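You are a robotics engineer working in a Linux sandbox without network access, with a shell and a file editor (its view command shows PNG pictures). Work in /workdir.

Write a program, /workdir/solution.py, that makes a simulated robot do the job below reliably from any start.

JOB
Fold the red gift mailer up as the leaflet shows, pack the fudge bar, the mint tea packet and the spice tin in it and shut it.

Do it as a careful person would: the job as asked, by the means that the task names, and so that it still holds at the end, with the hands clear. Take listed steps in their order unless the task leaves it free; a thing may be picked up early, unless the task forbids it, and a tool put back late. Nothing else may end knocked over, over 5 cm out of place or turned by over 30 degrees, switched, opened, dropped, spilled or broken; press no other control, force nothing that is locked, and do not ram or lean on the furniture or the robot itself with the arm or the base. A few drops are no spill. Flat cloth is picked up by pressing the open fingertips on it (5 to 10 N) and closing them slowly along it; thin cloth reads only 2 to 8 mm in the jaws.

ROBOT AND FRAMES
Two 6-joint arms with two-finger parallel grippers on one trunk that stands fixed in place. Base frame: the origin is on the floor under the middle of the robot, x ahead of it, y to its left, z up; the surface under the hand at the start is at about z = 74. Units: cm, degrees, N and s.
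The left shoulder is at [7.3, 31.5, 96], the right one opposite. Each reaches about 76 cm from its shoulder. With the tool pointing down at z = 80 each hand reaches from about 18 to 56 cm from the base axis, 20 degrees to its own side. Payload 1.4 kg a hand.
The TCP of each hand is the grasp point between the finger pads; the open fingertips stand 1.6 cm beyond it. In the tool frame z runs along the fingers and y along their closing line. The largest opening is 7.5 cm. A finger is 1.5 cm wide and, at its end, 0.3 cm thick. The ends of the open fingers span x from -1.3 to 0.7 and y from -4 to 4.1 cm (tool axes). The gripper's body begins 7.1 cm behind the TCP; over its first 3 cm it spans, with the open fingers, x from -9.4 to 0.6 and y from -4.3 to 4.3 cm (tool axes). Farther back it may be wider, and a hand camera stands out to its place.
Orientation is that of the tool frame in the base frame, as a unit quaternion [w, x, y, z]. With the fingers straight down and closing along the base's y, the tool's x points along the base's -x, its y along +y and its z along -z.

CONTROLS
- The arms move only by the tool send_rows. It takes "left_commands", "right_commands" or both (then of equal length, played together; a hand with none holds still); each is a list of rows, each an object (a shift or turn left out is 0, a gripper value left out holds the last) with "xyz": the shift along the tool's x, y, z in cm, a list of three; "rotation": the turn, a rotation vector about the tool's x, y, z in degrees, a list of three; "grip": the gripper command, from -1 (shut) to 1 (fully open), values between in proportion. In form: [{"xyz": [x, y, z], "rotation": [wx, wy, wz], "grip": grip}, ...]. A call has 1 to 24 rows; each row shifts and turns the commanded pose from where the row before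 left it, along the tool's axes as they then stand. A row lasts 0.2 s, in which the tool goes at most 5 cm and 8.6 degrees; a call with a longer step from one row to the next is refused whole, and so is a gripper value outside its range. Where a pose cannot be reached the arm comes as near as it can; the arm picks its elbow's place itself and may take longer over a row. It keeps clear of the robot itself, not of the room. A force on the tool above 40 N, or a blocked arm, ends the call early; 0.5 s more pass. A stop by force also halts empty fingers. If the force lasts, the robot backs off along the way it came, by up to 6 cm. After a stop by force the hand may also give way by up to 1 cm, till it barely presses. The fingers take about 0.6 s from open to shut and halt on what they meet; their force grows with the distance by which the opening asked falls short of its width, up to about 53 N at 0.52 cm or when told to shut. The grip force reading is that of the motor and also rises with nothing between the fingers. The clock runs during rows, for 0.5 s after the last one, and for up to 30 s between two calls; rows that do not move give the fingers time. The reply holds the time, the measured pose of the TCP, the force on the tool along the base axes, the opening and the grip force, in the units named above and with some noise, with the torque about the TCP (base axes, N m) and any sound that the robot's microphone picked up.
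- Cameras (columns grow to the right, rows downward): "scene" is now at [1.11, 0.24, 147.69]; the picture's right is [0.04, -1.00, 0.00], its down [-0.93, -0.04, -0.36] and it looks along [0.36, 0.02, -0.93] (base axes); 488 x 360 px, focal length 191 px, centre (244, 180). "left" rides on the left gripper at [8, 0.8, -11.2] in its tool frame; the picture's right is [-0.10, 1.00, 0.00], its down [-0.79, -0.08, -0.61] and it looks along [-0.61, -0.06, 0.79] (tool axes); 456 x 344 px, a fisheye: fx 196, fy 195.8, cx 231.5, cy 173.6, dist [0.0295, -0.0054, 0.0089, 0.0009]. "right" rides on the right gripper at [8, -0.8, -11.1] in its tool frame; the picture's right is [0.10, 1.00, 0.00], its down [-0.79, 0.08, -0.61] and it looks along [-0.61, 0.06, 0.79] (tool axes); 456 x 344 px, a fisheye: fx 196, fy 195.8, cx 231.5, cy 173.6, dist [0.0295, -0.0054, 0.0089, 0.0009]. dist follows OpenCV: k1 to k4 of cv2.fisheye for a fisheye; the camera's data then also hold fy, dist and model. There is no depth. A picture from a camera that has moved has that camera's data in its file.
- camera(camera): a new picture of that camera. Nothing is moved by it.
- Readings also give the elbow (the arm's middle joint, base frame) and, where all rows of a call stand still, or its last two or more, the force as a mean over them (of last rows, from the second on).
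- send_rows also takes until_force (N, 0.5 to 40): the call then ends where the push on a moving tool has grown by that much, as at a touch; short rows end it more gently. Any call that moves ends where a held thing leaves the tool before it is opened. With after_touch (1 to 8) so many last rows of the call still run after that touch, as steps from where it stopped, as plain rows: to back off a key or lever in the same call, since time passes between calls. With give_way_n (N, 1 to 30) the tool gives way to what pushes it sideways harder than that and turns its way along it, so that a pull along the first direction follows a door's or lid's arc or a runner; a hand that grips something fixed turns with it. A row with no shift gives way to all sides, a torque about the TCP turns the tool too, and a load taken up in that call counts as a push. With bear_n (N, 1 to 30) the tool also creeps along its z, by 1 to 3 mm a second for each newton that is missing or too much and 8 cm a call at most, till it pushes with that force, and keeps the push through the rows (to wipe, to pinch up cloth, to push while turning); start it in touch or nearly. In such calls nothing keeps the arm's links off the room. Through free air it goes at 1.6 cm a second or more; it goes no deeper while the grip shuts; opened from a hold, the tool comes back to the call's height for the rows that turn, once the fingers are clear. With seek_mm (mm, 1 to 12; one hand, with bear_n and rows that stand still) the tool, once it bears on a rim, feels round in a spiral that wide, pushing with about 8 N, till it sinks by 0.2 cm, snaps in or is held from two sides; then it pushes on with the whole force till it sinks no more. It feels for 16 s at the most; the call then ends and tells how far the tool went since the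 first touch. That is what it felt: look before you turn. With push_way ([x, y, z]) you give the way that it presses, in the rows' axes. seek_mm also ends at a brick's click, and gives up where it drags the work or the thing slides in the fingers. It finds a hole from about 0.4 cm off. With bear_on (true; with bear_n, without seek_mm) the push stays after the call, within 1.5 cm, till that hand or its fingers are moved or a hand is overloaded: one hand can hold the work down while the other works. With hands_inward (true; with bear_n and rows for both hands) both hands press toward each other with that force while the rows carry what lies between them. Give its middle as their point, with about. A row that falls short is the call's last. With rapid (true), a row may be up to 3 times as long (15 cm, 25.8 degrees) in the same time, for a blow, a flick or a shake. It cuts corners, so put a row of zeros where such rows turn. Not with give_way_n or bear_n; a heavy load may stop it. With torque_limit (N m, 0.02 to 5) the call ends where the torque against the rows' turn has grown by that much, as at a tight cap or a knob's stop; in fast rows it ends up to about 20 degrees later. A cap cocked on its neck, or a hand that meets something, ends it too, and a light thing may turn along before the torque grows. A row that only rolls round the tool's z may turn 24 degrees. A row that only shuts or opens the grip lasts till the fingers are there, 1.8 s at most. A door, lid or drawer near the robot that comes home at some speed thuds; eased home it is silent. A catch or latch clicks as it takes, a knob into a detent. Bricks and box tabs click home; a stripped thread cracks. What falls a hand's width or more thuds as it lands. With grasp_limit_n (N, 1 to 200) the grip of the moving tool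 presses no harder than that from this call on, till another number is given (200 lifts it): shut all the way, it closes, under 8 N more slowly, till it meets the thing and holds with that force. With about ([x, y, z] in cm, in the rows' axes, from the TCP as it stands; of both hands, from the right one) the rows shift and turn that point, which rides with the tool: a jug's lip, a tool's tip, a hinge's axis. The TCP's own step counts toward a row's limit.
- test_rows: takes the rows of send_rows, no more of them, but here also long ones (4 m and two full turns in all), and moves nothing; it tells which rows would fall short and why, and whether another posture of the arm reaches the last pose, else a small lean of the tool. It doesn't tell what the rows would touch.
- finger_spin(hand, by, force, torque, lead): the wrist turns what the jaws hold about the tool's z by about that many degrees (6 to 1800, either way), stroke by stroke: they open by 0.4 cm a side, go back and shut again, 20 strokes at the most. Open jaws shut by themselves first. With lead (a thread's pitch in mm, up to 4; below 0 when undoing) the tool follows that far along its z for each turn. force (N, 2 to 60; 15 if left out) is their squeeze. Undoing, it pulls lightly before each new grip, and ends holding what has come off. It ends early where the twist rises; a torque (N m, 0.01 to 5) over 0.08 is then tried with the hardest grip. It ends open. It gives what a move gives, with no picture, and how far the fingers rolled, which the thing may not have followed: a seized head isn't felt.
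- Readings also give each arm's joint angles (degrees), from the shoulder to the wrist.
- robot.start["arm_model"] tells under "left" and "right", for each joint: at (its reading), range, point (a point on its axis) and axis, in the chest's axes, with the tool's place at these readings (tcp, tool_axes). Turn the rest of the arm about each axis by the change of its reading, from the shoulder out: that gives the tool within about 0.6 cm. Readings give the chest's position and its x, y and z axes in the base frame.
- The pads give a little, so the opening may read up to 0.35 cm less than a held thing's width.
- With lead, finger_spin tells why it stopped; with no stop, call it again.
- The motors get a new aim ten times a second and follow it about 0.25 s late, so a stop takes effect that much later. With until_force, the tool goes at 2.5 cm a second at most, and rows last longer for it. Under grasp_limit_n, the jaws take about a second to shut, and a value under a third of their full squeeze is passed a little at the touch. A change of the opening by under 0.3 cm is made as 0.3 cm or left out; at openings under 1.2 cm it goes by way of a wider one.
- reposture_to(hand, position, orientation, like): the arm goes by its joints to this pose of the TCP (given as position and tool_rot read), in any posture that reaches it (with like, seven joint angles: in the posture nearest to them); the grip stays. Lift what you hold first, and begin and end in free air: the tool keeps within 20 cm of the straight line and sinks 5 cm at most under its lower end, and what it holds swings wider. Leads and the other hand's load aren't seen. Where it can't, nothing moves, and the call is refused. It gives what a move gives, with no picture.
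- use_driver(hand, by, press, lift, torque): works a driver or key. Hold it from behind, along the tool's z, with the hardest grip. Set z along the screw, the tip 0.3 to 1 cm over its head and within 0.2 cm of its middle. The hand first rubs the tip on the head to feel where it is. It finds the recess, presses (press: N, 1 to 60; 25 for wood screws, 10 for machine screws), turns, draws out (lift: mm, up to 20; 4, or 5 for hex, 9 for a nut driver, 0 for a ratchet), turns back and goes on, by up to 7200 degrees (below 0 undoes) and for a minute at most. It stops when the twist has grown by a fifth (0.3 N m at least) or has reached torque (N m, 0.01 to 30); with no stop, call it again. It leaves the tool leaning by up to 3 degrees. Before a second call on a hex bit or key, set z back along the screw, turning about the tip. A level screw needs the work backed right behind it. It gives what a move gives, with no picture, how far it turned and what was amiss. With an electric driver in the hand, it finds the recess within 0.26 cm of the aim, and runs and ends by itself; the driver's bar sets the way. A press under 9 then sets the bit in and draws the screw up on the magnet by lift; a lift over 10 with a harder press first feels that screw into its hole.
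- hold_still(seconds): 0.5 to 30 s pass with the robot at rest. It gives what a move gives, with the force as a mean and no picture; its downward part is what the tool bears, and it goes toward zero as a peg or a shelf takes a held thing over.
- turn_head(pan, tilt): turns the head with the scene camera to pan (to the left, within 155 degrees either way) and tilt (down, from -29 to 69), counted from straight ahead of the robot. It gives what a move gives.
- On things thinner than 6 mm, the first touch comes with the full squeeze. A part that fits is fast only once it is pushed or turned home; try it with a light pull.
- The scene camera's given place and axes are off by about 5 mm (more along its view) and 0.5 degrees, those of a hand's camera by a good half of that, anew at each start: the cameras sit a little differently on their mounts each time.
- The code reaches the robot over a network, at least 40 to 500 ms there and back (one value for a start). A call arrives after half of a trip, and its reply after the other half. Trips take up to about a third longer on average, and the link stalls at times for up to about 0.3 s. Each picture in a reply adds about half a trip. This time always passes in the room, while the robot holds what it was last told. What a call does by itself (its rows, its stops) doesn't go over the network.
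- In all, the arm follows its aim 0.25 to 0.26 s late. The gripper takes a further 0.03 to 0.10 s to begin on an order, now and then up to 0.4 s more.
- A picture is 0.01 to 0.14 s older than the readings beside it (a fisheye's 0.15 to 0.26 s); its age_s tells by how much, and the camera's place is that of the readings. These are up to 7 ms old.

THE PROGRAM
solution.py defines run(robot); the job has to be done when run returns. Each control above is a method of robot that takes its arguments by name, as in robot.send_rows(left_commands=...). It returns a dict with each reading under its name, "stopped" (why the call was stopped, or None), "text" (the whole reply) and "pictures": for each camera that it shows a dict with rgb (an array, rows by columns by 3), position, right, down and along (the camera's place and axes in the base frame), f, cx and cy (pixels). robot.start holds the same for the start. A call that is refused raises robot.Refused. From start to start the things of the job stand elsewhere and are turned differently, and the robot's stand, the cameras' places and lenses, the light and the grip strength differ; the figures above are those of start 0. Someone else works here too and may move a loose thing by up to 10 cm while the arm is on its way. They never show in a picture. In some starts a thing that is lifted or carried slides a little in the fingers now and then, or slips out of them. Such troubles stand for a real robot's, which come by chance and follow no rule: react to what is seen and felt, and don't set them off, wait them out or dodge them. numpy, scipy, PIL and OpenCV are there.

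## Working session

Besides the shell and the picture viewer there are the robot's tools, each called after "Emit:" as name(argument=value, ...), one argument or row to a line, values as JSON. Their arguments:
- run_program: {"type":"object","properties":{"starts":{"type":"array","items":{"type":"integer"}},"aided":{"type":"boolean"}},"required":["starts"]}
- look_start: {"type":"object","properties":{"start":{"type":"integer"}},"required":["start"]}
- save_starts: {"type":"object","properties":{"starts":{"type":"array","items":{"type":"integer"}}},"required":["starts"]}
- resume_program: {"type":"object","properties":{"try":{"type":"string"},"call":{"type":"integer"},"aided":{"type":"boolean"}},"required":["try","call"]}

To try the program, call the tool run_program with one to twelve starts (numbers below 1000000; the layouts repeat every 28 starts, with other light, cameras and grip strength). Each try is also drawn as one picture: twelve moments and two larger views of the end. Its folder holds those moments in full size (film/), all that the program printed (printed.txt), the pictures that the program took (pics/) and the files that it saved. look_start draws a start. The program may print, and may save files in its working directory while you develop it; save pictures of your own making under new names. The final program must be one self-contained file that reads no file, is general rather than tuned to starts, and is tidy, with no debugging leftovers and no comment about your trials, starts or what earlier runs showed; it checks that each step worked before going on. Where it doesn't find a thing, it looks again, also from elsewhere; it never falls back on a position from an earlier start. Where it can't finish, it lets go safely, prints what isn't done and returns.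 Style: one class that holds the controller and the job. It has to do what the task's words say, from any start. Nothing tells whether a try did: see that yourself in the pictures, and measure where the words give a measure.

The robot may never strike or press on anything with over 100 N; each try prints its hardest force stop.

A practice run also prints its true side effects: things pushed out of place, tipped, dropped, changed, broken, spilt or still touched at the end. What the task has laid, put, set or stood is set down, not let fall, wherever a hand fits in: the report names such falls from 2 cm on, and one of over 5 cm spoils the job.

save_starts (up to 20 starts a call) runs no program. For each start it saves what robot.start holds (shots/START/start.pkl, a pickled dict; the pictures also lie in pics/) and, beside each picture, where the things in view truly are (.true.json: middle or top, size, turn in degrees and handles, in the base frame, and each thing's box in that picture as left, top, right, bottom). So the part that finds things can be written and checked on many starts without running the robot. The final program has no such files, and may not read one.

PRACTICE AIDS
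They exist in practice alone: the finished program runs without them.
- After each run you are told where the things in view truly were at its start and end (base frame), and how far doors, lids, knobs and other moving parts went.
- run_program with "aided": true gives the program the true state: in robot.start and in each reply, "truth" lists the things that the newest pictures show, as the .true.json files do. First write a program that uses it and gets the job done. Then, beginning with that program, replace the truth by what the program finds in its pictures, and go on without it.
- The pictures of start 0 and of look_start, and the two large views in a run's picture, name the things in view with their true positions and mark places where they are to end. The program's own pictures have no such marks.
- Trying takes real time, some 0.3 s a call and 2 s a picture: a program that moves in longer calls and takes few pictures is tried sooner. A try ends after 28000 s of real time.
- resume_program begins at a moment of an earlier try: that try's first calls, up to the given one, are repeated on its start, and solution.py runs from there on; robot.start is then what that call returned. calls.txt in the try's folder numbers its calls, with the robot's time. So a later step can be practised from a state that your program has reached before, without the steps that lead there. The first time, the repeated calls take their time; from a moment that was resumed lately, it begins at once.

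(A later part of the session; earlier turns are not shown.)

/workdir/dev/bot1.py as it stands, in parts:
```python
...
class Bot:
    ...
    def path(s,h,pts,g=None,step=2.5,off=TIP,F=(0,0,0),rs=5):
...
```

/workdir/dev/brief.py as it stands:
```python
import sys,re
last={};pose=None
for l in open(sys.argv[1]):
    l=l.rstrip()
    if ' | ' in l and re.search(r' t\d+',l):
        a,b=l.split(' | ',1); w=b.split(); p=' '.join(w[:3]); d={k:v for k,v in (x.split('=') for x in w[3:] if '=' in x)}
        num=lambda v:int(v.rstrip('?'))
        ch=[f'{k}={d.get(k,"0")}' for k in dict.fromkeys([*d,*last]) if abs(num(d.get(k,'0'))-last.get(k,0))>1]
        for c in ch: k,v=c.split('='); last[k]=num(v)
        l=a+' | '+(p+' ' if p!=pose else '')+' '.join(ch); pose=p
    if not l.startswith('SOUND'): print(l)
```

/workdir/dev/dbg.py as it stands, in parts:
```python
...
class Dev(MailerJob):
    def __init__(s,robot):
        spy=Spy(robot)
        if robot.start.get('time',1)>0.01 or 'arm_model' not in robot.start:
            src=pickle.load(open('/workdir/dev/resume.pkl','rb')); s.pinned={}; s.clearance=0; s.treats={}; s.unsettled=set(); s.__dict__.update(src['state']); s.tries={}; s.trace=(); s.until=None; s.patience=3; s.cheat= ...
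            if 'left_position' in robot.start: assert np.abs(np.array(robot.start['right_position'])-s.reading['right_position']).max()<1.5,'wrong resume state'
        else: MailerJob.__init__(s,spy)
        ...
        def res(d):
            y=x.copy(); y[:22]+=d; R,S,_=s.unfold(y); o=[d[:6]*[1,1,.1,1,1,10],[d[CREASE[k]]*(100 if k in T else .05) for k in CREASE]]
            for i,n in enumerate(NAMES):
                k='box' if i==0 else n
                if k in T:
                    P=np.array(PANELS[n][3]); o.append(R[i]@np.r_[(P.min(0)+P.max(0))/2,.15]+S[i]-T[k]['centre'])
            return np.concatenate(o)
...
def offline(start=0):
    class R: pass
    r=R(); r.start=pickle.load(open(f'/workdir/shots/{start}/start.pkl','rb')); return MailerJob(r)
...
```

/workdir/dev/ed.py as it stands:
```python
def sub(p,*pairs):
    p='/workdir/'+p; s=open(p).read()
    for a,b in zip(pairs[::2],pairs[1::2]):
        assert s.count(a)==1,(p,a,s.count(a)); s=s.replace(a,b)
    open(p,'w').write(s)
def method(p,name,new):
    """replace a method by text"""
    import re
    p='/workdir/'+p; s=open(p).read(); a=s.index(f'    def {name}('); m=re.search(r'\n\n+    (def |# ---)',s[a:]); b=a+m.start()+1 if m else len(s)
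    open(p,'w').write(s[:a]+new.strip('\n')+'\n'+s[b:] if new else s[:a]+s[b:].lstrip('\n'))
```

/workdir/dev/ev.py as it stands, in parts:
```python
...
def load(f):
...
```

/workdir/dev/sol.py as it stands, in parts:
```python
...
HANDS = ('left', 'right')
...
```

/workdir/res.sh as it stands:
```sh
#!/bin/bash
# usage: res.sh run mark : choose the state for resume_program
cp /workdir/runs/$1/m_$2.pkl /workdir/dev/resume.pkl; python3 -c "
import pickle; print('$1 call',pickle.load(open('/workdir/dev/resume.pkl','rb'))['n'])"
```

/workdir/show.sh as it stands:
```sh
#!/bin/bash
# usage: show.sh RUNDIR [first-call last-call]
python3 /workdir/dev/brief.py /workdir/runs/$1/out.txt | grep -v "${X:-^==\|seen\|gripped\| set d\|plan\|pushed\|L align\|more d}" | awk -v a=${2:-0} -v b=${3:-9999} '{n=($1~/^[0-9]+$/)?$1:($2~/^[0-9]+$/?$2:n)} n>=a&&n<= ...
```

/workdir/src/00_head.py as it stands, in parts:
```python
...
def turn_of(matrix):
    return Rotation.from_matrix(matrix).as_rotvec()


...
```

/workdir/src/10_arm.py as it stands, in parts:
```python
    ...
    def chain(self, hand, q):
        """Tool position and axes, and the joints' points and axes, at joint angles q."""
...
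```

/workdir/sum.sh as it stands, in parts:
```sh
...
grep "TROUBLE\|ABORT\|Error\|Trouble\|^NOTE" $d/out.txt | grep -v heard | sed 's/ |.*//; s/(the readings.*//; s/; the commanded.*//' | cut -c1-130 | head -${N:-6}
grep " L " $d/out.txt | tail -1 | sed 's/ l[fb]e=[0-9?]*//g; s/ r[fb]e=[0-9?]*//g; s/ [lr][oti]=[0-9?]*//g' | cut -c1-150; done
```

```bash
cd /workdir; X=zzz W=190 ./show.sh 094_start12 425 480
```

```text
427 over d 5.7,-3.3,1.4 at 5.4,-3.4,1.2 F 1,4,-5 | rfe=161
428 held d 5.7,-3.3,1.4 at 5.4,-3.4,1.2 F 1,5,-4 | 
433 L fold_ear<step2 [rbe+8] | rfe=95
433 >> the right side is not latched | 
== 433 call 433 t=818.3
435 seated d 24.2,-3.0,0.0 at 24.0,-2.9,0.2 F 8,-5,7 | 
436 lifted d 21.1,-3.0,6.1 at 21.5,-3.0,6.2 F 4,6,2 | rt=15 ri=35
443 L crease_side<close_side [rfe-4 rbe+8] | rt=3 ri=16
443 >> the right side is not latched | 
== 443 call 443 t=839.9
445 opened d 12.7,7.6,13.5 at 12.5,7.4,13.2 F -2,-8,1 | back=86 lid=2 rw=-21
450 L open_wing<close_side [rfe-4] | back=88 lid=8 rbe=97? rw=-7
452 under d 19.0,-2.3,1.1 at 18.7,-2.6,1.0 F 3,3,-4 | rbe=90 ro=8 rt=10 ri=28
453 up d 10.0,-2.3,6.6 at 9.6,-2.3,6.6 F 2,5,-2 | back=90 lid=4 ro=85 ri=13 rt=0
454 8 2.97 d 9.3,-2.3,9.6 at 9.0,-2.3,9.3 F -0,-0,-4 | ro=90 ri=9
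455 35 3.53 d 8.3,-2.3,9.5 at 8.8,-2.4,8.4 F 9,4,0 | rbe=93 rt=2 ri=5
456 55 3.53 d 7.7,-2.3,9.0 at 8.8,-2.5,8.3 F 11,1,7 | rbe=96 rt=4 ri=2
457 75 3.53 d 7.3,-2.3,8.4 at 8.8,-2.6,8.3 F 14,-4,12 | rfe=98 rbe=98 rt=6 ri=0
458 100 2.69 d 7.0,-2.3,7.5 at 9.0,-3.4,5.7 F 5,-2,5 | rbe=96 ri=6 rt=0
458 TROUBLE the right hand is caught | 
467 L insist<insist [lid+4 rfe-4 rbe+7 ri+9] | 40.1,-0.3,74.1 -89 t0 rfe=95 rbe=90 ro=49 rt=3 ri=11
467 >> the right side is not latched | 
== 467 call 467 t=884.9
471 L take_front<close_side [ro-8 rt+9 ri+8] | back=88 lid=8 rbe=95? ro=54 rt=-9
477 L take_front<close_side [rbe+4] | 40.6,-0.5,74.1 -89 t0 flap=-2? rbe=89 ro=49 ri=20? rt=0
477 front held 0.22 d -3.6,-6.1,4.2 at -3.3,-5.6,3.9 F -1,-2,15 | 
479 opened d 12.7,7.7,13.5 at 12.3,7.4,13.5 F -1,-10,2 | back=86 lid=4 rw=-24 ro=45 ri=10
```

```bash
cd /workdir; for d in runs/09[14]_start*; do echo -n "$d "; grep "L fold_back" $d/out.txt | tail -1 | sed 's/.*| //' | cut -c1-130; done; X=zzz W=170 ./show.sh 094_start12 300 385
```

```text
runs/091_start0 39.2,1.2,74.2 -89 t0 front=67 back=100 lid=6 flap=5? lbe=-32 rbe=-41
runs/091_start1 38.9,-1.3,74.2 -89 t0 front=61 back=100 lid=8 flap=10? lbe=-39 rbe=-31
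runs/091_start10 38.3,0.4,74.2 -88 t0 front=67 back=101 lid=5 flap=5? lbe=-34 rbe=-43
runs/091_start13 38.3,0.4,74.2 -88 t0 front=68 back=100 lid=6 flap=3? lbe=-33 rbe=-42
runs/091_start2 34.9,5.4,74.2 -95 t0 front=66 back=101 lid=6 flap=2? lbe=-33 rbe=-43
runs/091_start22 39.4,0.8,74.2 -87 t0 front=67 back=100 lid=8 flap=6? lbe=-33 rbe=-43
runs/091_start27 35.7,0.0,74.2 -89 t0 front=67 back=100 lid=7 flap=5? lbe=-34 rbe=-43
runs/091_start3 runs/091_start5 runs/091_start6 40.4,0.1,74.2 -88 t0 front=68 back=99 lid=6 flap=4? lbe=-39 rbe=-30
runs/091_start7 35.8,0.0,74.2 -91 t0 front=67 back=99 lid=6 flap=6? lbe=-41 rbe=-32
runs/091_start9 runs/094_start11 38.1,-2.0,74.2 -92 t0 front=67 back=100 lid=6 flap=5? lbe=-43 rbe=-34
runs/094_start12 39.8,1.0,74.2 -92 t0 front=59 back=93 lid=9 flap=6? lbe=-18 rbe=-14
runs/094_start14 38.6,0.3,74.2 -88 t0 front=67 back=101 lid=6 flap=4? lbe=-33 rbe=-42
runs/094_start15 38.1,2.4,74.2 -88 t0 front=67 back=101 lid=6 lbe=-34 rbe=-44
runs/094_start16 38.2,7.5,74.2 -90 t0 front=68 back=98 lid=7 flap=3? lbe=-32 rbe=-41
runs/094_start17 37.7,1.0,74.2 -88 t0 front=68 back=100 lid=6 flap=12? lbe=-33 rbe=-42
runs/094_start18 39.8,0.3,74.2 -89 t0 front=69 back=99 lid=5 flap=4? lbe=-32 rbe=-41
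runs/094_start19 38.3,0.9,74.2 -87 t0 front=59 back=101 lid=9 flap=9? lbe=-33 rbe=-42
runs/094_start3 35.0,6.3,74.2 -89 t0 front=66 back=100 lid=6 flap=3? lbe=-33 rbe=-42
runs/094_start5 39.1,-1.0,74.2 -91 t0 front=69 back=101 lid=6 flap=7? lbe=-43 rbe=-34
runs/094_start8 35.5,5.2,74.2 -92 t0 front=66 back=100 lid=7 flap=8? lbe=-32 rbe=-41
runs/094_start9 40.8,-1.4,74.2 -98 t0 front=67 back=100 lid=7 lbe=-42 rbe=-33
303 L straighten_back<close_side [lfe-4] | 39.9,1.0,74.2 -92 t0 lbe=97?
305 under d -19.0,-2.3,1.1 at -19.0,-2.4,0.9 F -3,4,-4 | 39.9,1.0,74.1 -92 t0 lbe=91 lo=6 lt=9 li=32
306 up d -10.0,-2.3,6.6 at -11.1,-1.8,6.1 F -10,5,-0 | 40.0,0.8,74.2 -93 t0 lo=70 lt=-8 li=-2
306 TROUBLE the left hand is caught | 
315 L insist<insist [front+16 lfe-5 lbe+6 li+8] | 39.9,1.5,74.1 -92 t0 front=75 back=87 lid=7 lw=2 lo=33 li=12 lt=0
315 >> the left side is not latched | lid=5
== 315 call 315 t=616.9
319 L take_front<close_side [front+17 lo-6 lt+10] | lid=9 lfe=89? lbe=95? lo=38 lt=-10 lw=0
326 L take_front<close_side [lfe-6] | 39.7,0.0,74.2 -90 t0 front=86 back=85 lfe=95 lbe=91 lo=32 li=15? lt=0
326 front held 0.22 d 3.3,-6.1,4.2 at 3.0,-6.0,4.2 F -3,0,12 | 
328 under d -19.0,-2.3,1.1 at -18.9,-2.7,1.1 F -2,4,-5 | 39.7,0.0,74.1 -90 t0 li=12
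329 up d -10.0,-2.3,6.6 at -9.6,-2.2,6.8 F -2,5,-3 | 39.7,0.0,74.2 -90 t0 lo=87
330 8 2.97 d -9.3,-2.3,9.6 at -9.0,-2.2,9.6 F 1,-1,-5 | lo=90 lt=3
331 35 3.56 d -8.3,-2.3,9.5 at -7.9,-2.5,9.4 F -5,3,-1 | 39.7,0.0,74.1 -90 t0 lfe=102 lbe=99 lt=14 li=28
332 55 3.58 d -7.7,-2.3,9.0 at -7.4,-2.5,9.0 F -4,1,1 | lfe=105 lbe=101 lt=31 li=30
333 75 3.58 d -7.3,-2.3,8.4 at -7.1,-2.5,8.1 F -0,0,1 | lfe=103 lbe=99 lt=63
334 100 2.77 d -7.0,-2.3,7.5 at -7.1,-2.6,7.2 F -3,-3,6 | lfe=95 lbe=92 lt=92 li=28
335 120 3.08 d -6.7,-2.3,6.5 at -6.4,-2.6,6.4 F -3,-4,3 | lbe=90 lt=95 li=33
336 135 3.39 d -6.1,-2.3,5.1 at -5.7,-2.6,5.4 F -4,-5,5 | lfe=92 li=41
337 150 3.42 d -6.3,-2.3,3.7 at -5.9,-2.3,3.9 F -4,-3,3 | lt=97 li=54
340 squeezed 0.87 d -8.6,-1.3,1.1 at -8.5,-1.2,1.4 F 5,4,0 | 39.7,-0.1,74.2 -90 t0 lid=7 lfe=90 lt=69 li=111
344 pinch 5 3.1 d -8.8,-1.3,3.6 at -8.5,-1.1,3.8 F -0,1,0 | li=108
348 drawn 24 1.18 6.1 d -8.8,-1.3,3.6 at -8.4,-2.1,2.0 F 2,2,10 | 39.6,-0.1,74.1 -90 t0 
353 pinch 8 6.4 d -8.8,-1.3,3.6 at -8.4,-1.1,3.8 F 1,1,0 | 39.6,-0.1,74.2 -90 t0 lt=71 li=104
359 drawn 32 1.34 9.6 d -8.8,-1.3,3.6 at -8.4,-2.3,1.8 F 4,4,15 | 39.6,-0.1,74.1 -90 t0 
364 pinch 11 14.8 d -8.8,-1.3,3.6 at -8.6,-1.2,3.9 F 2,2,0 | li=110
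370 drawn 32 0.87 35.5 d -8.8,-1.3,3.6 at -8.6,-2.1,2.9 F 2,2,25 | lt=73 li=107
377 L latch_side<close_side [lt-10 li+9] | lt=76 li=103
377 >> the left side is not latched | 
== 377 call 377 t=714.2
382 pinch 5 18.1 d -8.8,-1.3,3.6 at -8.7,-1.3,3.4 F -0,-1,4 | lt=78
```

```bash
cd /workdir; for s in 3 5 8 9 11 14 16 17 18 19; do echo "--- $s"; grep -A7 ">> the left wing\|>> the right wing" runs/094_start$s/out.txt | grep " over\|L fold_wing\|front held" | sed 's/ l[fb]e=[0-9?]*//g; s/ r[fb]e=[0-9?]*//g; s/ [lr][oti]=[0-9?]*//g; s/front=[0-9?]* //; s/back=[0-9?]* //; s/<step2//' | cut -c1-150 | grep -v "front held"; done
```

```text
--- 3
544 over d -3.6,8.2,13.1 at -3.9,8.5,12.6 F -4,-6,4 | 39.7,0.1,74.1 -91 t0 lid=-36 flap=71 lw=172
550 L fold_wing [] | 39.7,0.1,74.1 -91 t0 lid=-27 flap=72? lw=101
568 over d 3.6,8.1,13.1 at 6.3,10.3,13.0 F 9,-4,4 | 40.1,1.0,74.1 -85 t0 lid=-25 flap=71 lw=101 rw=64
574 L fold_wing [] | 39.6,0.7,74.1 -88 t0 lid=-19 flap=72 lw=101 rw=35
576 over d 3.6,7.3,13.4 at 3.9,7.4,13.3 F 4,-6,3 | 39.6,0.7,74.1 -88 t0 lid=-34 flap=72 lw=101? rw=156
582 L fold_wing [rw+6] | 39.6,0.7,74.1 -88 t0 lid=-26 flap=71? lw=101 rw=92
--- 5
499 over d -3.6,8.3,13.0 at -3.6,8.0,12.6 F -3,-5,3 | 39.3,-1.0,74.1 -91 t0 lid=-34 flap=72 lw=168 rw=-7?
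505 L fold_wing [-0.3,0.1,-0.1] | 39.3,-1.0,74.1 -91 t0 lid=-27 flap=75? lw=99 rw=-8?
522 over d 3.6,8.2,13.0 at 3.6,8.3,12.8 F 2,-5,3 | 39.2,-0.9,74.1 -90 t0 lid=-35 flap=72 lw=99 rw=170
528 L fold_wing [] | 39.2,-0.9,74.1 -90 t0 lid=-26 flap=72 lw=99 rw=100
--- 8
570 over d -3.6,8.3,13.0 at -3.6,8.0,12.8 F -4,-5,4 | 39.7,-0.2,74.1 -91 t0 lid=-35 flap=72 lw=167
576 L fold_wing [-0.3,0.2,-0.1 lw+8] | 39.7,-0.2,74.1 -91 t0 lid=-27 flap=74? lw=99
593 over d 3.6,8.3,13.0 at 3.8,8.1,12.6 F 2,-5,4 | 39.5,-0.3,74.1 -90 t0 lid=-36 flap=72 lw=98 rw=168
599 L fold_wing [-0.5,0.0,1.0] | 39.5,-0.3,74.1 -90 t0 lid=-27 flap=72 lw=98 rw=100
--- 9
531 over d -3.6,8.2,13.1 at -7.0,11.0,13.0 F -12,-3,6 | 37.9,-1.9,74.1 -98 t0 lid=-28 flap=71 lw=65 rw=-6?
537 L fold_wing [-0.4,-0.2,-0.1] | 37.5,-1.6,74.1 -95 t0 lid=-18 flap=72 lw=36 rw=-6
539 over d -3.6,7.1,13.5 at -3.8,7.4,13.4 F -2,-5,4 | 37.5,-1.6,74.1 -95 t0 lid=-32 flap=72 lw=158 rw=-6
545 L fold_wing [-0.4,-0.2,-0.2 lw+5] | 37.5,-1.6,74.1 -95 t0 lid=-24 flap=72 lw=93 rw=-6
562 over d 3.6,8.0,13.2 at 3.8,8.1,12.8 F 3,-4,4 | 37.9,-1.7,74.1 -94 t0 lid=-33 flap=72 lw=93 rw=168
568 L fold_wing [-0.3,-0.3,0.5] | 37.9,-1.7,74.1 -94 t0 lid=-24 flap=72 lw=93 rw=100
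--- 11
503 over d -3.6,8.3,13.0 at -3.7,8.4,12.6 F -3,-5,4 | 38.5,-0.9,74.1 -92 t0 lid=-35 flap=71 lw=170 rw=-7?
509 L fold_wing [-0.3,-0.3,-0.2 lw+5] | 38.5,-0.9,74.1 -92 t0 lid=-28 flap=73? lw=100 rw=-7
526 over d 3.6,8.3,13.0 at 6.3,10.7,13.2 F 10,-3,6 | 39.1,-0.2,74.1 -87 t0 lid=-20 flap=71 lw=100 rw=65
532 L fold_wing [-0.4,-0.6,-0.3 lw+4] | 38.9,-0.4,74.2 -88 t0 lid=-12 flap=71 lw=100 rw=36
534 over d 3.6,6.5,13.6 at 4.0,6.9,13.5 F 2,-5,4 | 38.9,-0.4,74.1 -88 t0 lid=-27 flap=71 lw=100 rw=154
540 L fold_wing [-0.3,-0.5,0.4] | 38.9,-0.4,74.2 -88 t0 lid=-19 flap=71 lw=100 rw=91
--- 14
470 over d -3.6,8.3,13.0 at -4.0,8.4,12.7 F -4,-6,4 | 39.5,0.0,74.1 -89 t0 lid=-38 flap=73 lw=167
476 L fold_wing [] | 39.5,0.0,74.1 -89 t0 lid=-28 flap=74? lw=98
493 over d 3.6,8.3,13.0 at 6.2,10.9,13.6 F 10,-3,5 | 40.2,0.8,74.1 -84 t0 lid=-15 flap=73 lw=98 rw=65
499 L fold_wing [] | 39.8,0.6,74.1 -87 t0 lid=-6 flap=73 lw=98 rw=36
501 over d 3.6,5.8,13.7 at 3.9,6.1,13.6 F 3,-5,3 | 39.8,0.6,74.1 -87 t0 lid=-22 flap=73 lw=98 rw=154
507 L fold_wing [] | 39.8,0.6,74.1 -87 t0 lid=-14 flap=73 lw=98 rw=90
--- 16
501 over d -3.6,8.2,13.1 at -4.1,8.2,12.6 F -3,-5,4 | 40.8,-0.2,74.1 -92 t0 lid=-35 flap=71 lw=169
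507 L fold_wing [lw+6] | 40.8,-0.2,74.1 -92 t0 lid=-26 flap=73? lw=100
525 over d 3.6,8.1,13.1 at 3.9,8.1,12.9 F 4,-5,3 | 40.1,-0.2,74.1 -90 t0 lid=-34 flap=71 lw=100 rw=166
531 L fold_wing [] | 40.1,-0.2,74.1 -90 t0 lid=-26 flap=71 lw=100 rw=98
--- 17
485 over d -3.6,8.3,13.0 at -3.7,8.2,13.0 F -3,-5,3 | 39.6,0.8,74.1 -89 t0 lid=-35 flap=72 lw=166
491 L fold_wing [-0.2,-0.3,-0.9 lw+6] | 39.6,0.8,74.1 -89 t0 lid=-27 flap=72? lw=98
508 over d 3.6,8.3,13.0 at 3.8,8.1,12.6 F 4,-5,4 | 39.6,0.8,74.1 -89 t0 lid=-35 flap=72 lw=98 rw=169
514 L fold_wing [-0.2,-0.5,0.2] | 39.6,0.8,74.1 -89 t0 lid=-27 flap=72 lw=98 rw=100
--- 18
531 over d -3.6,8.0,13.1 at -3.8,7.9,12.5 F -3,-5,4 | 38.8,0.3,74.1 -90 t0 lid=-33 flap=65 lw=171
537 L fold_wing [lw+5] | 38.8,0.3,74.1 -90 t0 lid=-26 flap=67? lw=102
554 over d 3.6,8.1,13.1 at 3.8,8.1,12.6 F 3,-5,4 | 38.6,0.4,74.1 -89 t0 lid=-33 flap=65 lw=101 rw=172
560 L fold_wing [] | 38.6,0.3,74.1 -89 t0 lid=-26 flap=65 lw=101 rw=102
--- 19
531 over d -3.6,8.0,13.2 at -3.7,8.2,12.7 F -3,-5,3 | 39.3,0.1,74.1 -90 t0 lid=-32 flap=70 lw=172
537 L fold_wing [lw+8] | 39.3,0.1,74.1 -90 t0 lid=-24 flap=70? lw=101
555 over d 3.6,7.9,13.2 at 6.4,10.6,13.0 F 10,-4,5 | 39.8,1.2,74.1 -84 t0 lid=-25 flap=70 lw=101 rw=65
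561 L fold_wing [-0.2,-0.5,-0.5 lw+8] | 39.3,0.8,74.2 -87 t0 lid=-18 flap=70 lw=101 rw=36
563 over d 3.6,7.2,13.5 at 3.7,7.8,13.3 F 3,-5,5 | 39.3,0.8,74.1 -87 t0 lid=-32 flap=70 lw=101 rw=161
569 L fold_wing [-0.2,-0.3,0.2 rw+6] | 39.3,0.8,74.1 -87 t0 lid=-24 flap=70 lw=101 rw=95
```

```bash
cd /workdir; mkdir -p dev/resume; python3 - <<'E'
import sys; sys.path.insert(0,'/workdir/dev')
from ed import *
sub('dev/dbg.py',"src=pickle.load(open('/workdir/dev/resume.pkl','rb'));","src=min((pickle.load(open(f,'rb')) for f in glob.glob('/workdir/dev/resume/*.pkl')),key=lambda d:abs(d['state']['reading']['time']-robot.start['time'])+np.abs(np.array(robot.start.get('right_position',0))-d['state']['reading']['right_position']).max()); s.src=src.get('name');")
open('res.sh','w').write('''#!/bin/bash
# usage: res.sh run mark : add a state for resume_program
python3 -c "
import pickle; d=pickle.load(open('/workdir/runs/$1/m_$2.pkl','rb')); d['name']='$1_$2'; pickle.dump(d,open('/workdir/dev/resume/$1_$2.pkl','wb')); print('$1 call',d['n'],d['state']['reading']['time'])"
''')
E
ls runs/094_start14/ | grep m_ | tr '\n' ' '; echo; ls runs/094_start12/ | grep m_ | tr '\n' ' '; echo; ls runs/094_start15/ | grep m_ | tr '\n' ' '; echo;  ls runs/094_start17/ | grep m_ | tr '\n' ' '; echo; X=zzz W=170 ./show.sh 094_start15 195 330
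```

```text
m_000.pkl m_036.pkl m_088.pkl m_104.pkl m_121.pkl m_142.pkl m_167.pkl m_184.pkl m_209.pkl m_236.pkl m_246.pkl m_256.pkl m_286.pkl m_316.pkl m_326.pkl m_336.pkl m_371.pkl m_387.pkl m_410.pkl m_434.pkl m_457.pkl m_476.pkl m_499.pkl m_507.pkl m_528.pkl m_547.pkl m_563.pkl m_end.pkl 
m_000.pkl m_036.pkl m_113.pkl m_129.pkl m_146.pkl m_167.pkl m_211.pkl m_228.pkl m_249.pkl m_276.pkl m_286.pkl m_296.pkl m_315.pkl m_377.pkl m_393.pkl m_423.pkl m_433.pkl m_443.pkl m_467.pkl m_501.pkl m_536.pkl m_end.pkl 
m_000.pkl m_036.pkl m_170.pkl m_186.pkl m_203.pkl m_224.pkl m_256.pkl m_273.pkl m_299.pkl m_332.pkl m_339.pkl m_354.pkl m_369.pkl m_379.pkl m_402.pkl m_425.pkl m_448.pkl m_end.pkl 
m_000.pkl m_036.pkl m_099.pkl m_115.pkl m_132.pkl m_153.pkl m_185.pkl m_202.pkl m_227.pkl m_255.pkl m_265.pkl m_275.pkl m_300.pkl m_330.pkl m_340.pkl m_350.pkl m_387.pkl m_403.pkl m_426.pkl m_449.pkl m_472.pkl m_491.pkl m_514.pkl m_end.pkl 
196 lifted d -10.2,16.9,12.9 at -10.1,16.6,12.5 F 1,11,0 | back=43 lid=11 lw=6
202 L crease_back<raise_front [0.6,0.1,0.2] | back=13 lid=-2 lw=0
203 >> the front wall is not up | 38.9,1.4,75.4 -88 t13 
== 203 call 203 t=350.3
209 L hold<crease_front [0.6,0.1,-0.1] | 38.7,1.4,74.2 -87 t0 
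209 hold 21 d -0.0,-7.7,0.3 at 0.6,-8.9,0.1 F 1,-0,29 | 
214 wing held 0.23 d -9.9,11.5,13.8 at -10.0,10.5,13.8 F -2,-11,-0 | back=59 lid=23 lw=3
215 tipped d -9.9,1.4,23.0 at -10.3,2.2,23.3 F -3,9,-0 | 36.7,1.3,78.5 -87 t50 front=50 back=35 lid=3 lo=3 ro=4
224 L crease_front<raise_front [1.0,-0.8,5.5 tip9 front+8 lid-6 lw-13 ro+41] | 35.2,0.6,77.9 -76 t28 front=23 back=23 lid=5 rbe=32? lw=0 lo=0 ro=0
224 >> the front wall is not up | 
== 224 call 224 t=392.9
238 L place_blank<raise_front [lid-5 rbe+29] | 35.7,-5.6,74.2 -84 t0 back=25 lbe=-2? lw=-14? rbe=0
238 plan 2 [7.9 0. ] right 24.2+0.0j 13.0 to 37.8+6.2j 268 | 
241 pushed -266 -0.23 d 11.7,0.2,0.0 at 14.9,-0.4,0.3 F 9,-3,9 | 36.8,3.7,74.2 -88 t0 back=22
242 more d 9.7,0.4,0.0 at 13.1,-0.4,0.3 F 10,-2,10 | 37.1,5.5,74.2 -89 t0 
244 L align<align [0.6,0.2,-0.3 back+5 lid-6 rbe+26] | 37.2,5.8,74.2 -89 t0 
245 plan 2 [6.6 0. ] left -24.2+0.0j 2.0 to 38.0+2.6j 270 | lw=0 lbe=0
247 pushed 262 -0.16 d -22.7,-0.1,-0.0 at -23.7,-0.3,0.1 F -6,-4,3 | 37.4,5.0,74.1 -89 t0 
248 more d -21.7,-0.1,-0.0 at -22.3,-0.2,0.2 F -5,-5,5 | 37.6,3.6,74.2 -88 t0 
250 L align<align [0.5,0.1,-0.2 back+5 lid-7 lw-14] | 37.7,3.6,74.2 -88 t0 rbe=24?
250 plan 2 [6.3 0. ] left -24.2+0.0j 1.0 to 38.2+1.3j 270 | 
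252 pushed 262 -0.14 d -23.7,-0.0,-0.0 at -24.6,-0.3,0.2 F -6,-3,5 | 
253 more d -22.8,-0.1,-0.0 at -23.3,-0.3,0.2 F -5,-4,5 | 37.9,2.4,74.2 -88 t0 
255 L align<align [0.5,0.2,-0.1 back+5 lid-7 lw-13] | 37.9,2.3,74.2 -88 t0 rbe=22?
== 256 call 256 t=455.0
261 L hold<fold_front [0.5,0.2,-0.4 back+4 lid-7 rbe-16 rw-21] | 37.9,2.4,74.1 -88 t0 lw=-12? rbe=0
261 hold 21 d 4.1,3.5,0.3 at 4.2,2.0,0.4 F 3,-3,29 | 
266 over d -4.0,-1.6,4.0 at -4.2,-1.6,4.0 F -1,-9,6 | front=138 lfe=-6 rfe=-6
267 held d -4.0,-1.6,4.0 at -4.2,-1.6,4.0 F -1,-7,6 | 38.0,2.4,74.1 -88 t0 
272 L fold_front<raise_front [0.5,0.2,-0.5 back+4 lid-6 rbe-17 rw-21] | front=82 lw=-9? lfe=0 rfe=0
273 >> the back wall is not up | 38.4,2.5,76.4 -88 t23 
== 273 call 273 t=497.4
279 L hold<fold_back [0.6,0.1,-0.3 back+4 lid-7 rbe-13 rw-19] | 38.0,2.4,74.2 -88 t0 back=20 lid=7 lbe=-2? lw=-5?
279 hold 26 d 20.5,-0.2,0.3 at 20.6,-1.0,0.1 F 1,-0,32 | 
283 swept d -9.9,-4.9,11.0 at -10.3,-5.4,10.8 F -1,5,0 | back=128 lid=15 lw=4
285 slid d -7.0,1.8,4.8 at -7.7,0.1,5.2 F -5,-5,10 | 38.1,2.4,74.1 -88 t0 back=141 lid=11 lbe=-9 rbe=-9 lw=0
286 over d -7.0,0.4,3.1 at -7.9,-0.1,4.8 F -7,2,19 | front=78 back=145 lid=9 lbe=-17 rbe=-17
291 urged 12 d -7.0,0.4,3.1 at -8.1,-1.1,3.3 F -6,3,18 | front=54 back=158 lbe=-59 lid=0
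293 back d -11.0,3.5,5.8 at -10.6,4.0,6.4 F 1,2,-2 | 38.1,2.4,74.2 -88 t0 front=66 back=119 lid=5 lbe=-21 rbe=-44 ro=-2
298 L fold_back<raise_rear [0.5,0.2,-0.5 rbe+8] | back=101 lbe=-34 ro=0
299 >> the right back ear is not in | 38.0,2.4,74.1 -88 t0 lid=7
== 299 call 299 t=555.5
304 L take_front<fold_ear [0.5,0.1,-0.4] | rbe=-35?
311 L take_front<fold_ear [0.6,-0.1,-0.5] | 38.1,1.4,74.2 -87 t0 front=87 back=94 rbe=-37?
311 front held 0.2 d -3.3,-5.9,4.2 at -3.7,-5.8,4.1 F -3,-2,15 | 
317 L lean_back<fold_ear [0.5,-0.3,-0.4 rfe-8] | back=86 lbe=-36? lw=-3? rfe=8 rbe=-43
326 over d 5.7,3.5,1.7 at 5.4,2.1,0.9 F 5,-7,7 | 38.5,1.8,74.4 -84 t2 front=89 back=70 lid=5 rbe=108
327 held d 5.7,3.5,1.7 at 5.4,2.2,0.9 F 4,-7,5 | 
```

```bash
cd /workdir; X=zzz W=150 ./show.sh 094_start15 330 402; grep -h "calibrated\|^bias" runs/094_start*/out.txt | sed 's/ |.*//; s/edge.*//' | paste - - 
```

```text
332 L fold_ear<step2 [0.6,-0.1,-0.5 rfe-8] | 38.5,1.7,74.2 -85 t0 front=87 back=81 rbe=61 lw=0
332 >> the right back ear is not in | 
== 332 call 332 t=611.9
339 L fold_ear<step2 [0.7,0.0,-0.7 lo+22 rfe-8] | rbe=64
339 >> the right back ear is not in | 
== 339 call 339 t=620.3
348 over d 5.3,4.1,1.6 at 5.2,2.4,1.0 F 5,-11,8 | 38.5,1.8,74.4 -84 t2 front=89 back=69 rbe=132
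349 held d 5.3,4.1,1.6 at 5.1,2.5,1.0 F 5,-9,7 | 38.6,1.8,74.4 -84 t2 
354 L fold_ear<step2 [0.7,-0.1,-0.5 rfe-8 rbe+8] | 38.5,1.8,74.2 -84 t0 front=87 back=81 rbe=78
354 >> the right front ear is not in | 
== 354 call 354 t=646.7
363 over d 5.7,-3.4,1.6 at 7.6,-3.0,0.6 F 16,3,2 | 38.6,2.1,74.1 -85 t0 rfe=108
364 held d 5.7,-3.4,1.6 at 7.6,-3.0,0.6 F 15,3,2 | 
369 L fold_ear<step2 [0.6,-0.1,-0.3 rfe+29 rbe+6] | 38.7,1.9,74.2 -85 t0 rfe=64
369 >> the right side is not latched | 
== 369 call 369 t=674.2
371 seated d 24.2,-3.0,0.0 at 24.3,-3.6,0.1 F 9,-5,6 | 
372 lifted d 21.1,-3.0,6.1 at 21.3,-3.6,5.7 F 2,5,1 | rt=15 ri=39
379 L crease_side<close_side [0.6,-0.1,-0.4 rfe+28 rbe+5] | rt=4 ri=20
379 >> the right side is not latched | 
== 379 call 379 t=694.2
384 straight d 7.6,6.7,3.3 at 8.2,6.8,2.3 F 3,6,-3 | 39.0,2.3,74.2 -83 t0 back=92 ri=18 rt=0
389 L straighten_back<close_side [0.7,-0.2,-0.5 rfe+27 rbe+6] | 38.6,2.0,74.2 -86 t0 
STOP 391 stopped in row 4 (right hand): the force on the tool passed  [0.4, -0.4, 2.4] [-0.7, 2.6, 0.5]
391 TROUBLE stopped in row 4 (right hand): the force on the tool passed its limit at 40 N (the readings are from after the stop); the commanded pose i
402 L insist<insist [0.6,-0.0,-0.4 rfe+27] | 38.7,1.9,74.1 -85 t0 front=83 rt=4 ri=20
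402 >> the right side is not latched | back=89 lid=10
== 402 call 402 t=730.4
36 calibrated 0.96	bias [0.25 1.16 1.66] 
36 calibrated 0.98	bias [-0.97  0.05  0.19] 
36 calibrated 0.98	bias [-0.06 -0.21  0.27] 
36 calibrated 0.97	bias [-0.16 -1.43 -1.85] 
36 calibrated 0.97	bias [-1.01 -0.02 -0.17] 
36 calibrated 0.99	bias [-0.84 -0.59 -1.26] 
36 calibrated 0.97	bias [-0.11 -0.49 -0.56] 
36 calibrated 0.97	bias [-0.1   0.18 -0.54] 
36 calibrated 0.98	bias [-0.09 -0.26 -0.17] 
36 calibrated 0.98	bias [-0.69  0.71  0.96] 
36 calibrated 0.91	bias [-0.34  0.13  0.47] 
36 calibrated 0.99	bias [1.51 1.55 1.85] 
```

```bash
cd /workdir; for d in runs/094_start*; do echo "$d"; grep -A14 ">> the .* ear is not in" $d/out.txt | grep " over " | sed 's/ |.* \([lr][bf]e=[0-9]*\).*/ \1/' | awk '{printf "   %s>%s F%s %s", $4,$6,$8,$9}END{print ""}'; done
```

```text
runs/094_start11
   -5.7,3.6,1.8>-5.8,3.6,1.4 F-3,-4,5 rbe=   -5.7,-3.4,1.5>-5.7,-3.4,1.2 F-1,5,-5 rbe=   5.7,3.4,1.5>5.9,3.6,1.3 F3,-3,3 rbe=150   5.7,-3.3,1.4>5.8,-3.4,1.0 F1,5,-5 rbe=90
runs/094_start12
   -5.7,3.6,1.8>-5.6,3.7,1.7 F-3,-3,4 rbe=   -5.7,-3.4,1.5>-5.6,-3.4,1.5 F-1,5,-3 rbe=   5.7,3.4,1.5>5.5,3.4,1.2 F2,-5,5 rbe=149   5.7,-3.3,1.4>5.4,-3.4,1.2 F1,4,-5 rbe=90
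runs/094_start14
   5.7,3.6,1.8>5.7,3.6,1.6 F3,-5,4 rbe=151   5.7,-3.4,1.6>5.7,-3.5,1.4 F1,5,-4 rbe=90   -5.7,3.4,1.5>-5.7,3.5,1.1 F-3,-4,5 rbe=90   -5.7,-3.3,1.4>-5.6,-3.2,1.0 F-2,5,-6 rbe=89
runs/094_start15
   5.7,3.5,1.7>5.4,2.1,0.9 F5,-7,7 rbe=108   5.3,4.1,1.6>5.2,2.4,1.0 F5,-11,8 rbe=132   5.7,-3.4,1.6>7.6,-3.0,0.6 F16,3,2 rbe=78
runs/094_start16
   5.7,3.6,1.8>5.6,3.7,1.7 F2,-4,5 rbe=153   5.7,-3.5,1.7>5.5,-3.5,1.3 F1,5,-4 rbe=91   -5.7,3.4,1.5>-5.8,3.5,1.4 F-3,-3,5 rbe=89   -5.7,-3.3,1.4>-5.7,-3.5,1.2 F-1,5,-4 rbe=89
runs/094_start17
   5.7,3.5,1.7>5.8,3.4,1.5 F3,-3,5 rbe=151   5.7,-3.4,1.6>5.7,-3.5,1.1 F1,5,-5 rbe=90   -5.7,3.3,1.5>-5.7,3.5,1.2 F-3,-6,5 rbe=90   -5.7,-3.3,1.4>-5.8,-3.1,1.1 F-1,4,-4 rbe=89
runs/094_start18
   5.7,3.5,1.8>5.8,3.7,1.6 F3,-5,5 rbe=155   6.2,-2.8,1.7>6.3,-3.5,1.2 F1,5,-5 rbe=92   -5.7,3.4,1.5>-5.6,3.3,1.2 F-2,-4,5 rbe=90   -6.2,-2.7,1.4>-6.1,-3.4,1.2 F-2,5,-4 rbe=90
runs/094_start19
   5.7,3.6,1.8>5.8,3.7,1.4 F3,-4,5 rbe=155   5.7,-3.4,1.5>5.6,-3.4,1.2 F0,6,-4 rbe=92   -5.7,3.4,1.5>-5.5,3.5,1.2 F-2,-4,5 rbe=90   -5.7,-3.3,1.4>-5.6,-3.3,1.2 F-1,5,-4 rbe=90
runs/094_start3
   5.7,3.4,1.6>5.8,3.5,1.3 F3,-4,4 rbe=153   5.7,-3.4,1.5>5.7,-3.4,1.2 F1,4,-4 rbe=91   -5.7,3.4,1.5>-5.5,3.6,1.3 F-3,-5,5 rbe=90   -5.7,-3.3,1.4>-5.6,-3.4,1.2 F-2,4,-5 rbe=90
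runs/094_start5
   -5.7,3.6,1.8>-5.8,3.5,1.4 F-3,-4,5 rbe=   -6.2,-2.8,1.6>-6.1,-3.3,1.2 F-1,6,-4 rbe=   5.7,3.4,1.5>5.7,3.4,1.4 F3,-4,5 rbe=149   5.7,-3.3,1.4>5.7,-3.3,1.2 F1,6,-4 rbe=89
runs/094_start8
   5.7,3.5,1.7>5.9,3.6,1.5 F3,-4,5 rbe=151   5.7,-3.4,1.5>5.8,-3.5,1.4 F2,4,-4 rbe=90   -5.7,3.4,1.5>-5.7,3.2,1.3 F-2,-4,4 rbe=89   -5.7,-3.3,1.4>-5.7,-3.6,1.2 F-1,5,-5 rbe=89
runs/094_start9
   -5.7,3.5,1.7>-5.6,3.7,1.7 F-2,-3,5 rbe=   -6.2,-2.8,1.7>-6.2,-3.6,1.4 F-1,4,-4 rbe=   5.7,3.4,1.5>5.8,3.5,1.3 F3,-4,4 rbe=148   5.7,-3.4,1.5>5.7,-3.3,1.3 F1,5,-4 rbe=88
```

```bash
cd /workdir; X=zzz W=140 ./show.sh 094_start15 36 196 | grep -v "^==\|L align\|plan"; sed -n 1,3p runs/094_start15/calls.txt | cut -c1-300
```

```text
36 calibrated 0.97 | 
bias [-0.16 -1.43 -1.85] edge [20.5   0.03] place (np.complex128(39+0j), np.float64(-1.5707963267948966))
36 >> the front wall is not up | 
48 mint tea packet [30.5  7.1 56.8] seen [ 29.1  14.4 176.8] 0.56 (0, 28) | 
57 mint tea packet [29.  14.  52.5] seen [28.6 13.4 52.5] 0.57 (0, 28) | 
60 mint tea packet [28.6 13.4 52.5] seen [28.2 12.9 50.4] 0.71 (0, 28) | 
64 gripped 4.76 7.3 0.3 d -25.0,19.2,0.7 at -24.8,18.9,0.8 F 1,0,-0 | 
67 set d -27.0,50.3,0.4 at -27.2,50.2,0.7 F -1,-3,12 | 
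78 spice tin [ 40.3 -33.    0. ] seen [ 39.9 -33.1   0. ] 0.77 (0, 28) | 
81 spice tin [ 39.9 -33.1   0. ] seen [ 40. -33.   0.] 0.82 (0, 28) | 
85 gripped 5.22 6.6 0.2 d 0.6,-20.6,0.6 at 0.5,-20.6,0.6 F 1,-1,0 | 
87 set d 3.8,-30.1,0.4 at 3.9,-30.3,0.5 F -2,-0,9 | 
98 fudge bar [50.6 27.9  5.4] seen [50.5 27.5  5.4] 0.61 (0, 28) | 
101 fudge bar [50.5 27.5  5.4] seen [50.5 27.4  3.2] 0.60 (0, 28) | 
105 gripped 4.12 7.9 0.2 d -8.4,40.0,0.6 at -8.5,39.8,0.7 F 3,1,0 | 
STOP 106 stopped in row 6 (left hand): the held thing left the tool;  [-0.1, -1.3, -0.6] [0.2, 0.2, 0.4]
106 stopped in row 6 (left hand): the held thing left the tool; the commanded pose is now the measured one | 
106 set d -8.3,45.4,3.5 at -8.3,45.4,3.5 F 0,-1,-1 | 
116 fudge bar [50.  27.8  3.2] seen [49.9 27.4  3.2] 0.63 (0, 28) | 
119 fudge bar [49.9 27.4  3.2] seen [49.8 27.3  3.2] 0.62 (0, 28) | 
123 gripped 4.15 5.1 0.3 d -9.1,39.7,0.6 at -9.2,39.6,0.6 F 2,1,-0 | 
125 set d -8.1,50.2,0.4 at -8.3,50.2,0.6 F -0,-2,7 | 
131 L place_blank<raise_front [] | 
135 pushed -330 -0.25 d 1.7,-10.5,-0.0 at 2.6,-10.3,0.1 F 6,1,2 | 39.1,-6.9,74.2 -36 t0 
136 more d 0.8,-10.5,-0.0 at 1.7,-10.4,0.2 F 6,0,2 | 38.7,-6.4,74.2 -38 t0 
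142 pushed 90 1.12 d -2.7,24.1,0.0 at -3.4,23.6,0.7 F -12,-6,7 | 41.2,-9.1,74.2 -55 t0 
143 more d -1.9,24.3,0.0 at -2.6,23.8,0.7 F -13,-5,7 | 41.4,-9.3,74.2 -56 t0 
149 pushed -270 -0.17 d 1.7,-10.5,-0.0 at 3.5,-9.6,0.3 F 7,2,4 | 38.7,-1.8,74.2 -74 t0 
150 more d -0.1,-10.4,-0.0 at 1.3,-9.4,0.3 F 6,4,2 | 38.5,-0.2,74.2 -78 t0 
155 pushed -97 0.50 d -12.9,20.1,0.0 at -15.3,19.1,0.2 F -10,-10,7 | front=0 back=0
156 more d -11.0,20.6,0.0 at -14.9,19.2,0.2 F -12,-12,8 | 
160 pushed 94 0.00 d -22.7,-2.4,-0.0 at -22.9,-3.3,0.2 F 0,-7,6 | 39.2,0.6,74.2 -82 t0 
161 more d -23.0,-1.7,-0.0 at -23.2,-2.6,0.2 F 0,-8,6 | 39.5,0.7,74.2 -84 t0 
166 pushed 30 -0.26 d 16.7,3.7,0.0 at 16.5,4.8,0.1 F 0,7,2 | 39.1,0.9,74.2 -85 t0 front=0 back=0
167 more d 16.6,2.7,0.0 at 16.4,3.7,0.2 F 0,7,0 | 38.6,1.1,74.2 -87 t0 
175 L hold<crease_back [0.6,0.3,-0.2 lbe-6] | 38.6,1.1,74.1 -87 t0 
175 hold 21 d 0.0,-2.6,0.3 at 0.3,-3.5,-0.1 F 1,-1,27 | 
177 seated d -10.2,22.7,0.0 at -10.0,22.5,0.0 F -3,9,-2 | 38.6,1.2,74.1 -87 t0 
179 lifted d -10.2,16.9,12.9 at -9.8,15.2,12.1 F 1,10,-0 | back=3
185 L crease_back<raise_front [0.6,0.2,-0.0] | 
186 >> the front wall is not up | 38.7,1.2,74.5 -87 t3 
192 L hold<crease_back [0.6,0.1,0.1] | 38.8,1.4,74.1 -88 t0 lid=2?
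192 hold 21 d 0.2,-2.7,0.3 at 0.6,-3.9,0.1 F 1,1,28 | 
194 seated d -10.2,22.7,0.0 at -9.9,22.4,-0.1 F -2,8,-3 | lid=0
196 lifted d -10.2,16.9,12.9 at -10.1,16.6,12.5 F 1,11,0 | back=43 lid=11 lw=6
1 3.0 s send_rows
2 4.3 s turn_head
3 4.5 s camera
```

```bash
cd /workdir; cat > dev/sync.py <<'E'
import sys; sys.path.insert(0,'/workdir/dev')
from dbg import *
for d in sys.argv[1:]:
    out={h:[] for h in HANDS}
    for f in sorted(glob.glob(d+'/m_[0-9]*.pkl')):
        s=pickle.load(open(f,'rb'))['state']; r=s['reading']
        for h in HANDS:
            p,R=s['commanded'][h]; w,x,y,z=r[h+'_tool_rot']; q=np.array(r[h+'_position'])
            if abs(q[1])>41 and np.abs(s['force'][h]).max()==0: out[h].append((f[-7:-4],np.r_[q-p,np.degrees(turn_of(Rotation.from_quat([x,y,z,w]).as_matrix()@R.T))]))
    for h in HANDS:
        a=np.array([o[1] for o in out[h]])
        if len(a): print(d[-8:],h[0],len(a),'mean',np.round(a.mean(0),1),'last',np.round(a[-1],1),'max',np.round(np.abs(a[:,:3]).max(),1))
        if '15' in d: print(' '.join(f"{n}:{v[0]:.1f},{v[1]:.1f},{v[2]:.1f}" for n,v in out[h]))
E
python3 dev/sync.py runs/094_start1[2-7]; grep -h " hold " runs/094_start1[4678]/out.txt | sed 's/ |.*//' | head -20
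```

```text
_start12 l 8 mean [ 0.1 -0.1 -0.6 -0.3  0.2 -0.1] last [ 0.2 -0.6 -1.1 -1.6  0.7 -1.7] max 1.2
_start12 r 7 mean [ 0.1  0.2 -0.3  0.3 -0.3 -0.4] last [-0.1  0.4 -0.4  0.4 -0.6 -0.5] max 0.7
_start14 l 10 mean [ 0.1 -0.1 -0.2  0.4 -0.5  0.1] last [ 0.1 -0.3 -0.1 -0.1 -1.2 -1.3] max 0.7
_start14 r 10 mean [ 0.3  0.2 -0.3  1.  -0.1  0.2] last [ 0.3  0.5 -0.8  3.2  1.4  0.8] max 0.8
_start15 l 6 mean [ 0.2 -0.  -0.2  0.1 -0.5 -0.4] last [ 0.1 -0.3 -0.  -0.2 -1.6 -1.2] max 0.9
036:0.5,-0.1,-0.2 170:0.4,0.1,-0.1 256:-0.1,0.6,-0.9 402:0.2,-0.1,-0.1 425:0.2,-0.3,-0.0 448:0.1,-0.3,-0.0
_start15 r 6 mean [-0.1  0.2 -0.6  0.5  0.9 -0.6] last [-0.1  0.6 -0.7  1.2  0.4 -0.2] max 1.2
036:0.6,0.1,-0.3 170:-0.4,-0.1,-1.2 256:-0.6,-0.1,-1.2 402:0.3,0.3,0.1 425:-0.1,0.4,-0.6 448:-0.1,0.6,-0.7
_start16 l 7 mean [-0.   0.1 -0.3  0.6 -0.2  0.6] last [-0.2  0.2 -0.2  0.6  0.1  0.7] max 0.7
_start16 r 7 mean [ 0.1  0.1 -0.1 -0.1 -0.2 -0.3] last [ 0.1 -0.4  0.2 -2.1 -0.6 -1.9] max 0.7
_start17 l 7 mean [ 0.3  0.2 -0.3  0.5 -0.3  0.3] last [ 0.1  0.1 -0.1  0.7 -0.2  0.3] max 0.6
_start17 r 7 mean [ 0.2  0.  -0.  -0.2 -0.7 -0.2] last [-0.3 -0.4  0.1 -1.7 -0.6 -1.6] max 0.6
93 hold 21 d 0.1,-2.5,0.3 at -0.1,-2.9,0.5 F 1,-0,25
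110 hold 21 d 0.0,-2.5,0.3 at 0.5,-3.1,0.4 F 1,-2,27
127 hold 21 d -0.0,-7.8,0.3 at 0.5,-8.7,0.4 F 1,-1,28
172 hold 21 d 4.0,3.6,0.3 at 4.0,3.2,0.3 F 0,-1,22
190 hold 26 d 20.5,-0.1,0.3 at 20.6,-0.2,0.3 F -0,1,29
96 hold 19 d 0.1,-2.4,0.3 at -0.3,-3.0,0.6 F 1,-1,23
113 hold 19 d 0.0,-2.5,0.3 at 0.2,-3.3,0.5 F 1,-1,23
130 hold 21 d -0.1,-7.8,0.3 at 0.3,-8.9,0.5 F 1,-2,27
182 hold 21 d 4.0,3.6,0.3 at 3.6,2.8,0.3 F -1,0,23
200 hold 26 d 20.6,-0.1,0.3 at 20.4,-0.4,0.2 F -2,1,29
104 hold 21 d -0.0,-2.5,0.3 at -0.1,-2.9,0.5 F 0,-0,24
121 hold 21 d -0.0,-2.5,0.3 at -0.5,-3.1,0.4 F -0,-1,26
138 hold 21 d 0.0,-7.9,0.3 at -0.6,-8.7,0.3 F -0,-3,27
190 hold 21 d 4.0,3.7,0.3 at 3.9,2.9,0.1 F 1,-1,22
208 hold 26 d 20.4,-0.1,0.3 at 20.7,-0.2,0.1 F -0,1,28
84 hold 21 d 0.0,-2.5,0.3 at -0.1,-2.9,0.5 F 1,-1,24
101 hold 21 d 0.0,-2.5,0.3 at 0.6,-3.1,0.5 F 1,-1,28
118 hold 21 d 0.0,-7.8,0.3 at 0.4,-8.6,0.4 F -1,-0,28
171 hold 21 d -0.0,-7.9,0.3 at -0.0,-8.3,0.6 F -0,-1,25
224 hold 21 d 4.1,3.9,0.3 at 4.0,3.4,0.5 F 1,-4,24
```

```bash
cd /workdir; cat > dev/sync2.py <<'E'
import sys; sys.path.insert(0,'/workdir/dev')
from dbg import *
j=offline(15)
for f in sorted(glob.glob('runs/094_start15/[pl][01]*.pkl'),key=lambda f:f.split('/')[-1][1:4]):
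    d=pickle.load(open(f,'rb')); v=d['view'] if 'view' in d else d['views'][0]
    if 30<v['n']<172: print(v['n'],*[np.round(j.chain(h,v['arms'][h][0])[0],1) for h in HANDS],end=' | ')
E
python3 dev/sync2.py | sed 's/  */ /g'; sed -n 100,112p runs/094_start15/calls.txt | tr '\n' ';'; grep -c STOP runs/094_start*/out.txt | tr '\n' ' '
```

```text
31 [28.7 44.2 92.6] [ 42. -13.4 83.5] | 34 [28.6 44.2 92.6] [ 41.9 -12.7 84.4] | 36 [28.6 44.2 92.6] [ 28.8 -44.2 92.5] | 38 [30.4 44.3 92.6] [ 27.4 -44.8 92.6] | 40 [30.4 44.3 92.6] [ 27.4 -44.8 92.6] | 42 [30.4 44.3 92.6] [ 27.4 -44.8 92.6] | 44 [30.4 44.3 92.6] [ 27.4 -44.8 92.6] | 48 [30.3 44.3 92.6] [29.9 6.8 81.2] | 53 [30.3 44.2 92.6] [ 28.6 -44.3 92.5] | 57 [29. 14.1 81.5] [ 28.5 -44.3 92.5] | 60 [28.7 13.7 78.3] [ 28.5 -44.3 92.5] | 72 [28.6 44.3 92.6] [ 28.4 -44.2 92.5] | 74 [28.6 44.3 92.7] [ 28.4 -44.2 92.5] | 78 [28.6 44.3 92.7] [ 39.9 -32.9 81.5] | 81 [28.7 44.3 92.7] [ 39.5 -32.9 78.4] | 92 [28.7 44.4 92.8] [ 28.6 -44.4 92.8] | 94 [28.7 44.4 92.8] [ 28.6 -44.4 92.8] | 98 [50.1 27.6 81.2] [ 28.7 -44.4 92.9] | 101 [50. 27.5 78.3] [ 28.7 -44.4 92.9] | 112 [28.8 44.3 92.6] [ 28.7 -44.5 92.9] | 116 [49.6 27.8 81.3] [ 28.7 -44.5 92.9] | 119 [49.4 27.5 78.3] [ 28.7 -44.5 92.9] | 130 [28.5 44.3 92.9] [ 28.7 -44.5 92.9] | 131 [28.5 44.3 92.9] [ 28.7 -44.5 92.9] | 132 [28.5 44.3 92.9] [ 28.7 -44.5 92.9] | 138 [28.4 44.2 92.9] [ 44.8 -24.1 83.1] | 145 [51.6 13.2 83.6] [ 28.5 -44.5 92.2] | 152 [28.5 44.3 92.5] [ 33.6 -18.1 83.3] | 158 [56. 15.6 83.7] [ 28.5 -44.5 92.3] | 163 [33.1 20.8 83.4] [ 28.6 -44.5 92.3] | 169 [28.6 44.3 92.7] [ 45.6 -17. 83. ] | 100 143.8 s send_rows;101 143.9 s camera;102 146.5 s send_rows;103 147.6 s send_rows;104 150.6 s send_rows;105 152.3 s hold_still;106 154.6 s send_rows;107 156.0 s send_rows;108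 157.1 s send_rows;109 157.9 s reposture_to;110 160.4 s send_rows;111 161.5 s turn_head;112 161.7 s camera;runs/094_start11/out.txt:1 runs/094_start12/out.txt:0 runs/094_start14/out.txt:1 runs/094_start15/out.txt:2 runs/094_start16/out.txt:2 runs/094_start17/out.txt:1 runs/094_start18/out.txt:0 runs/094_start19/out.txt:1 runs/094_start3/out.txt:1 runs/094_start5/out.txt:1 runs/094_start8/out.txt:1 runs/094_start9/out.txt:1 
```

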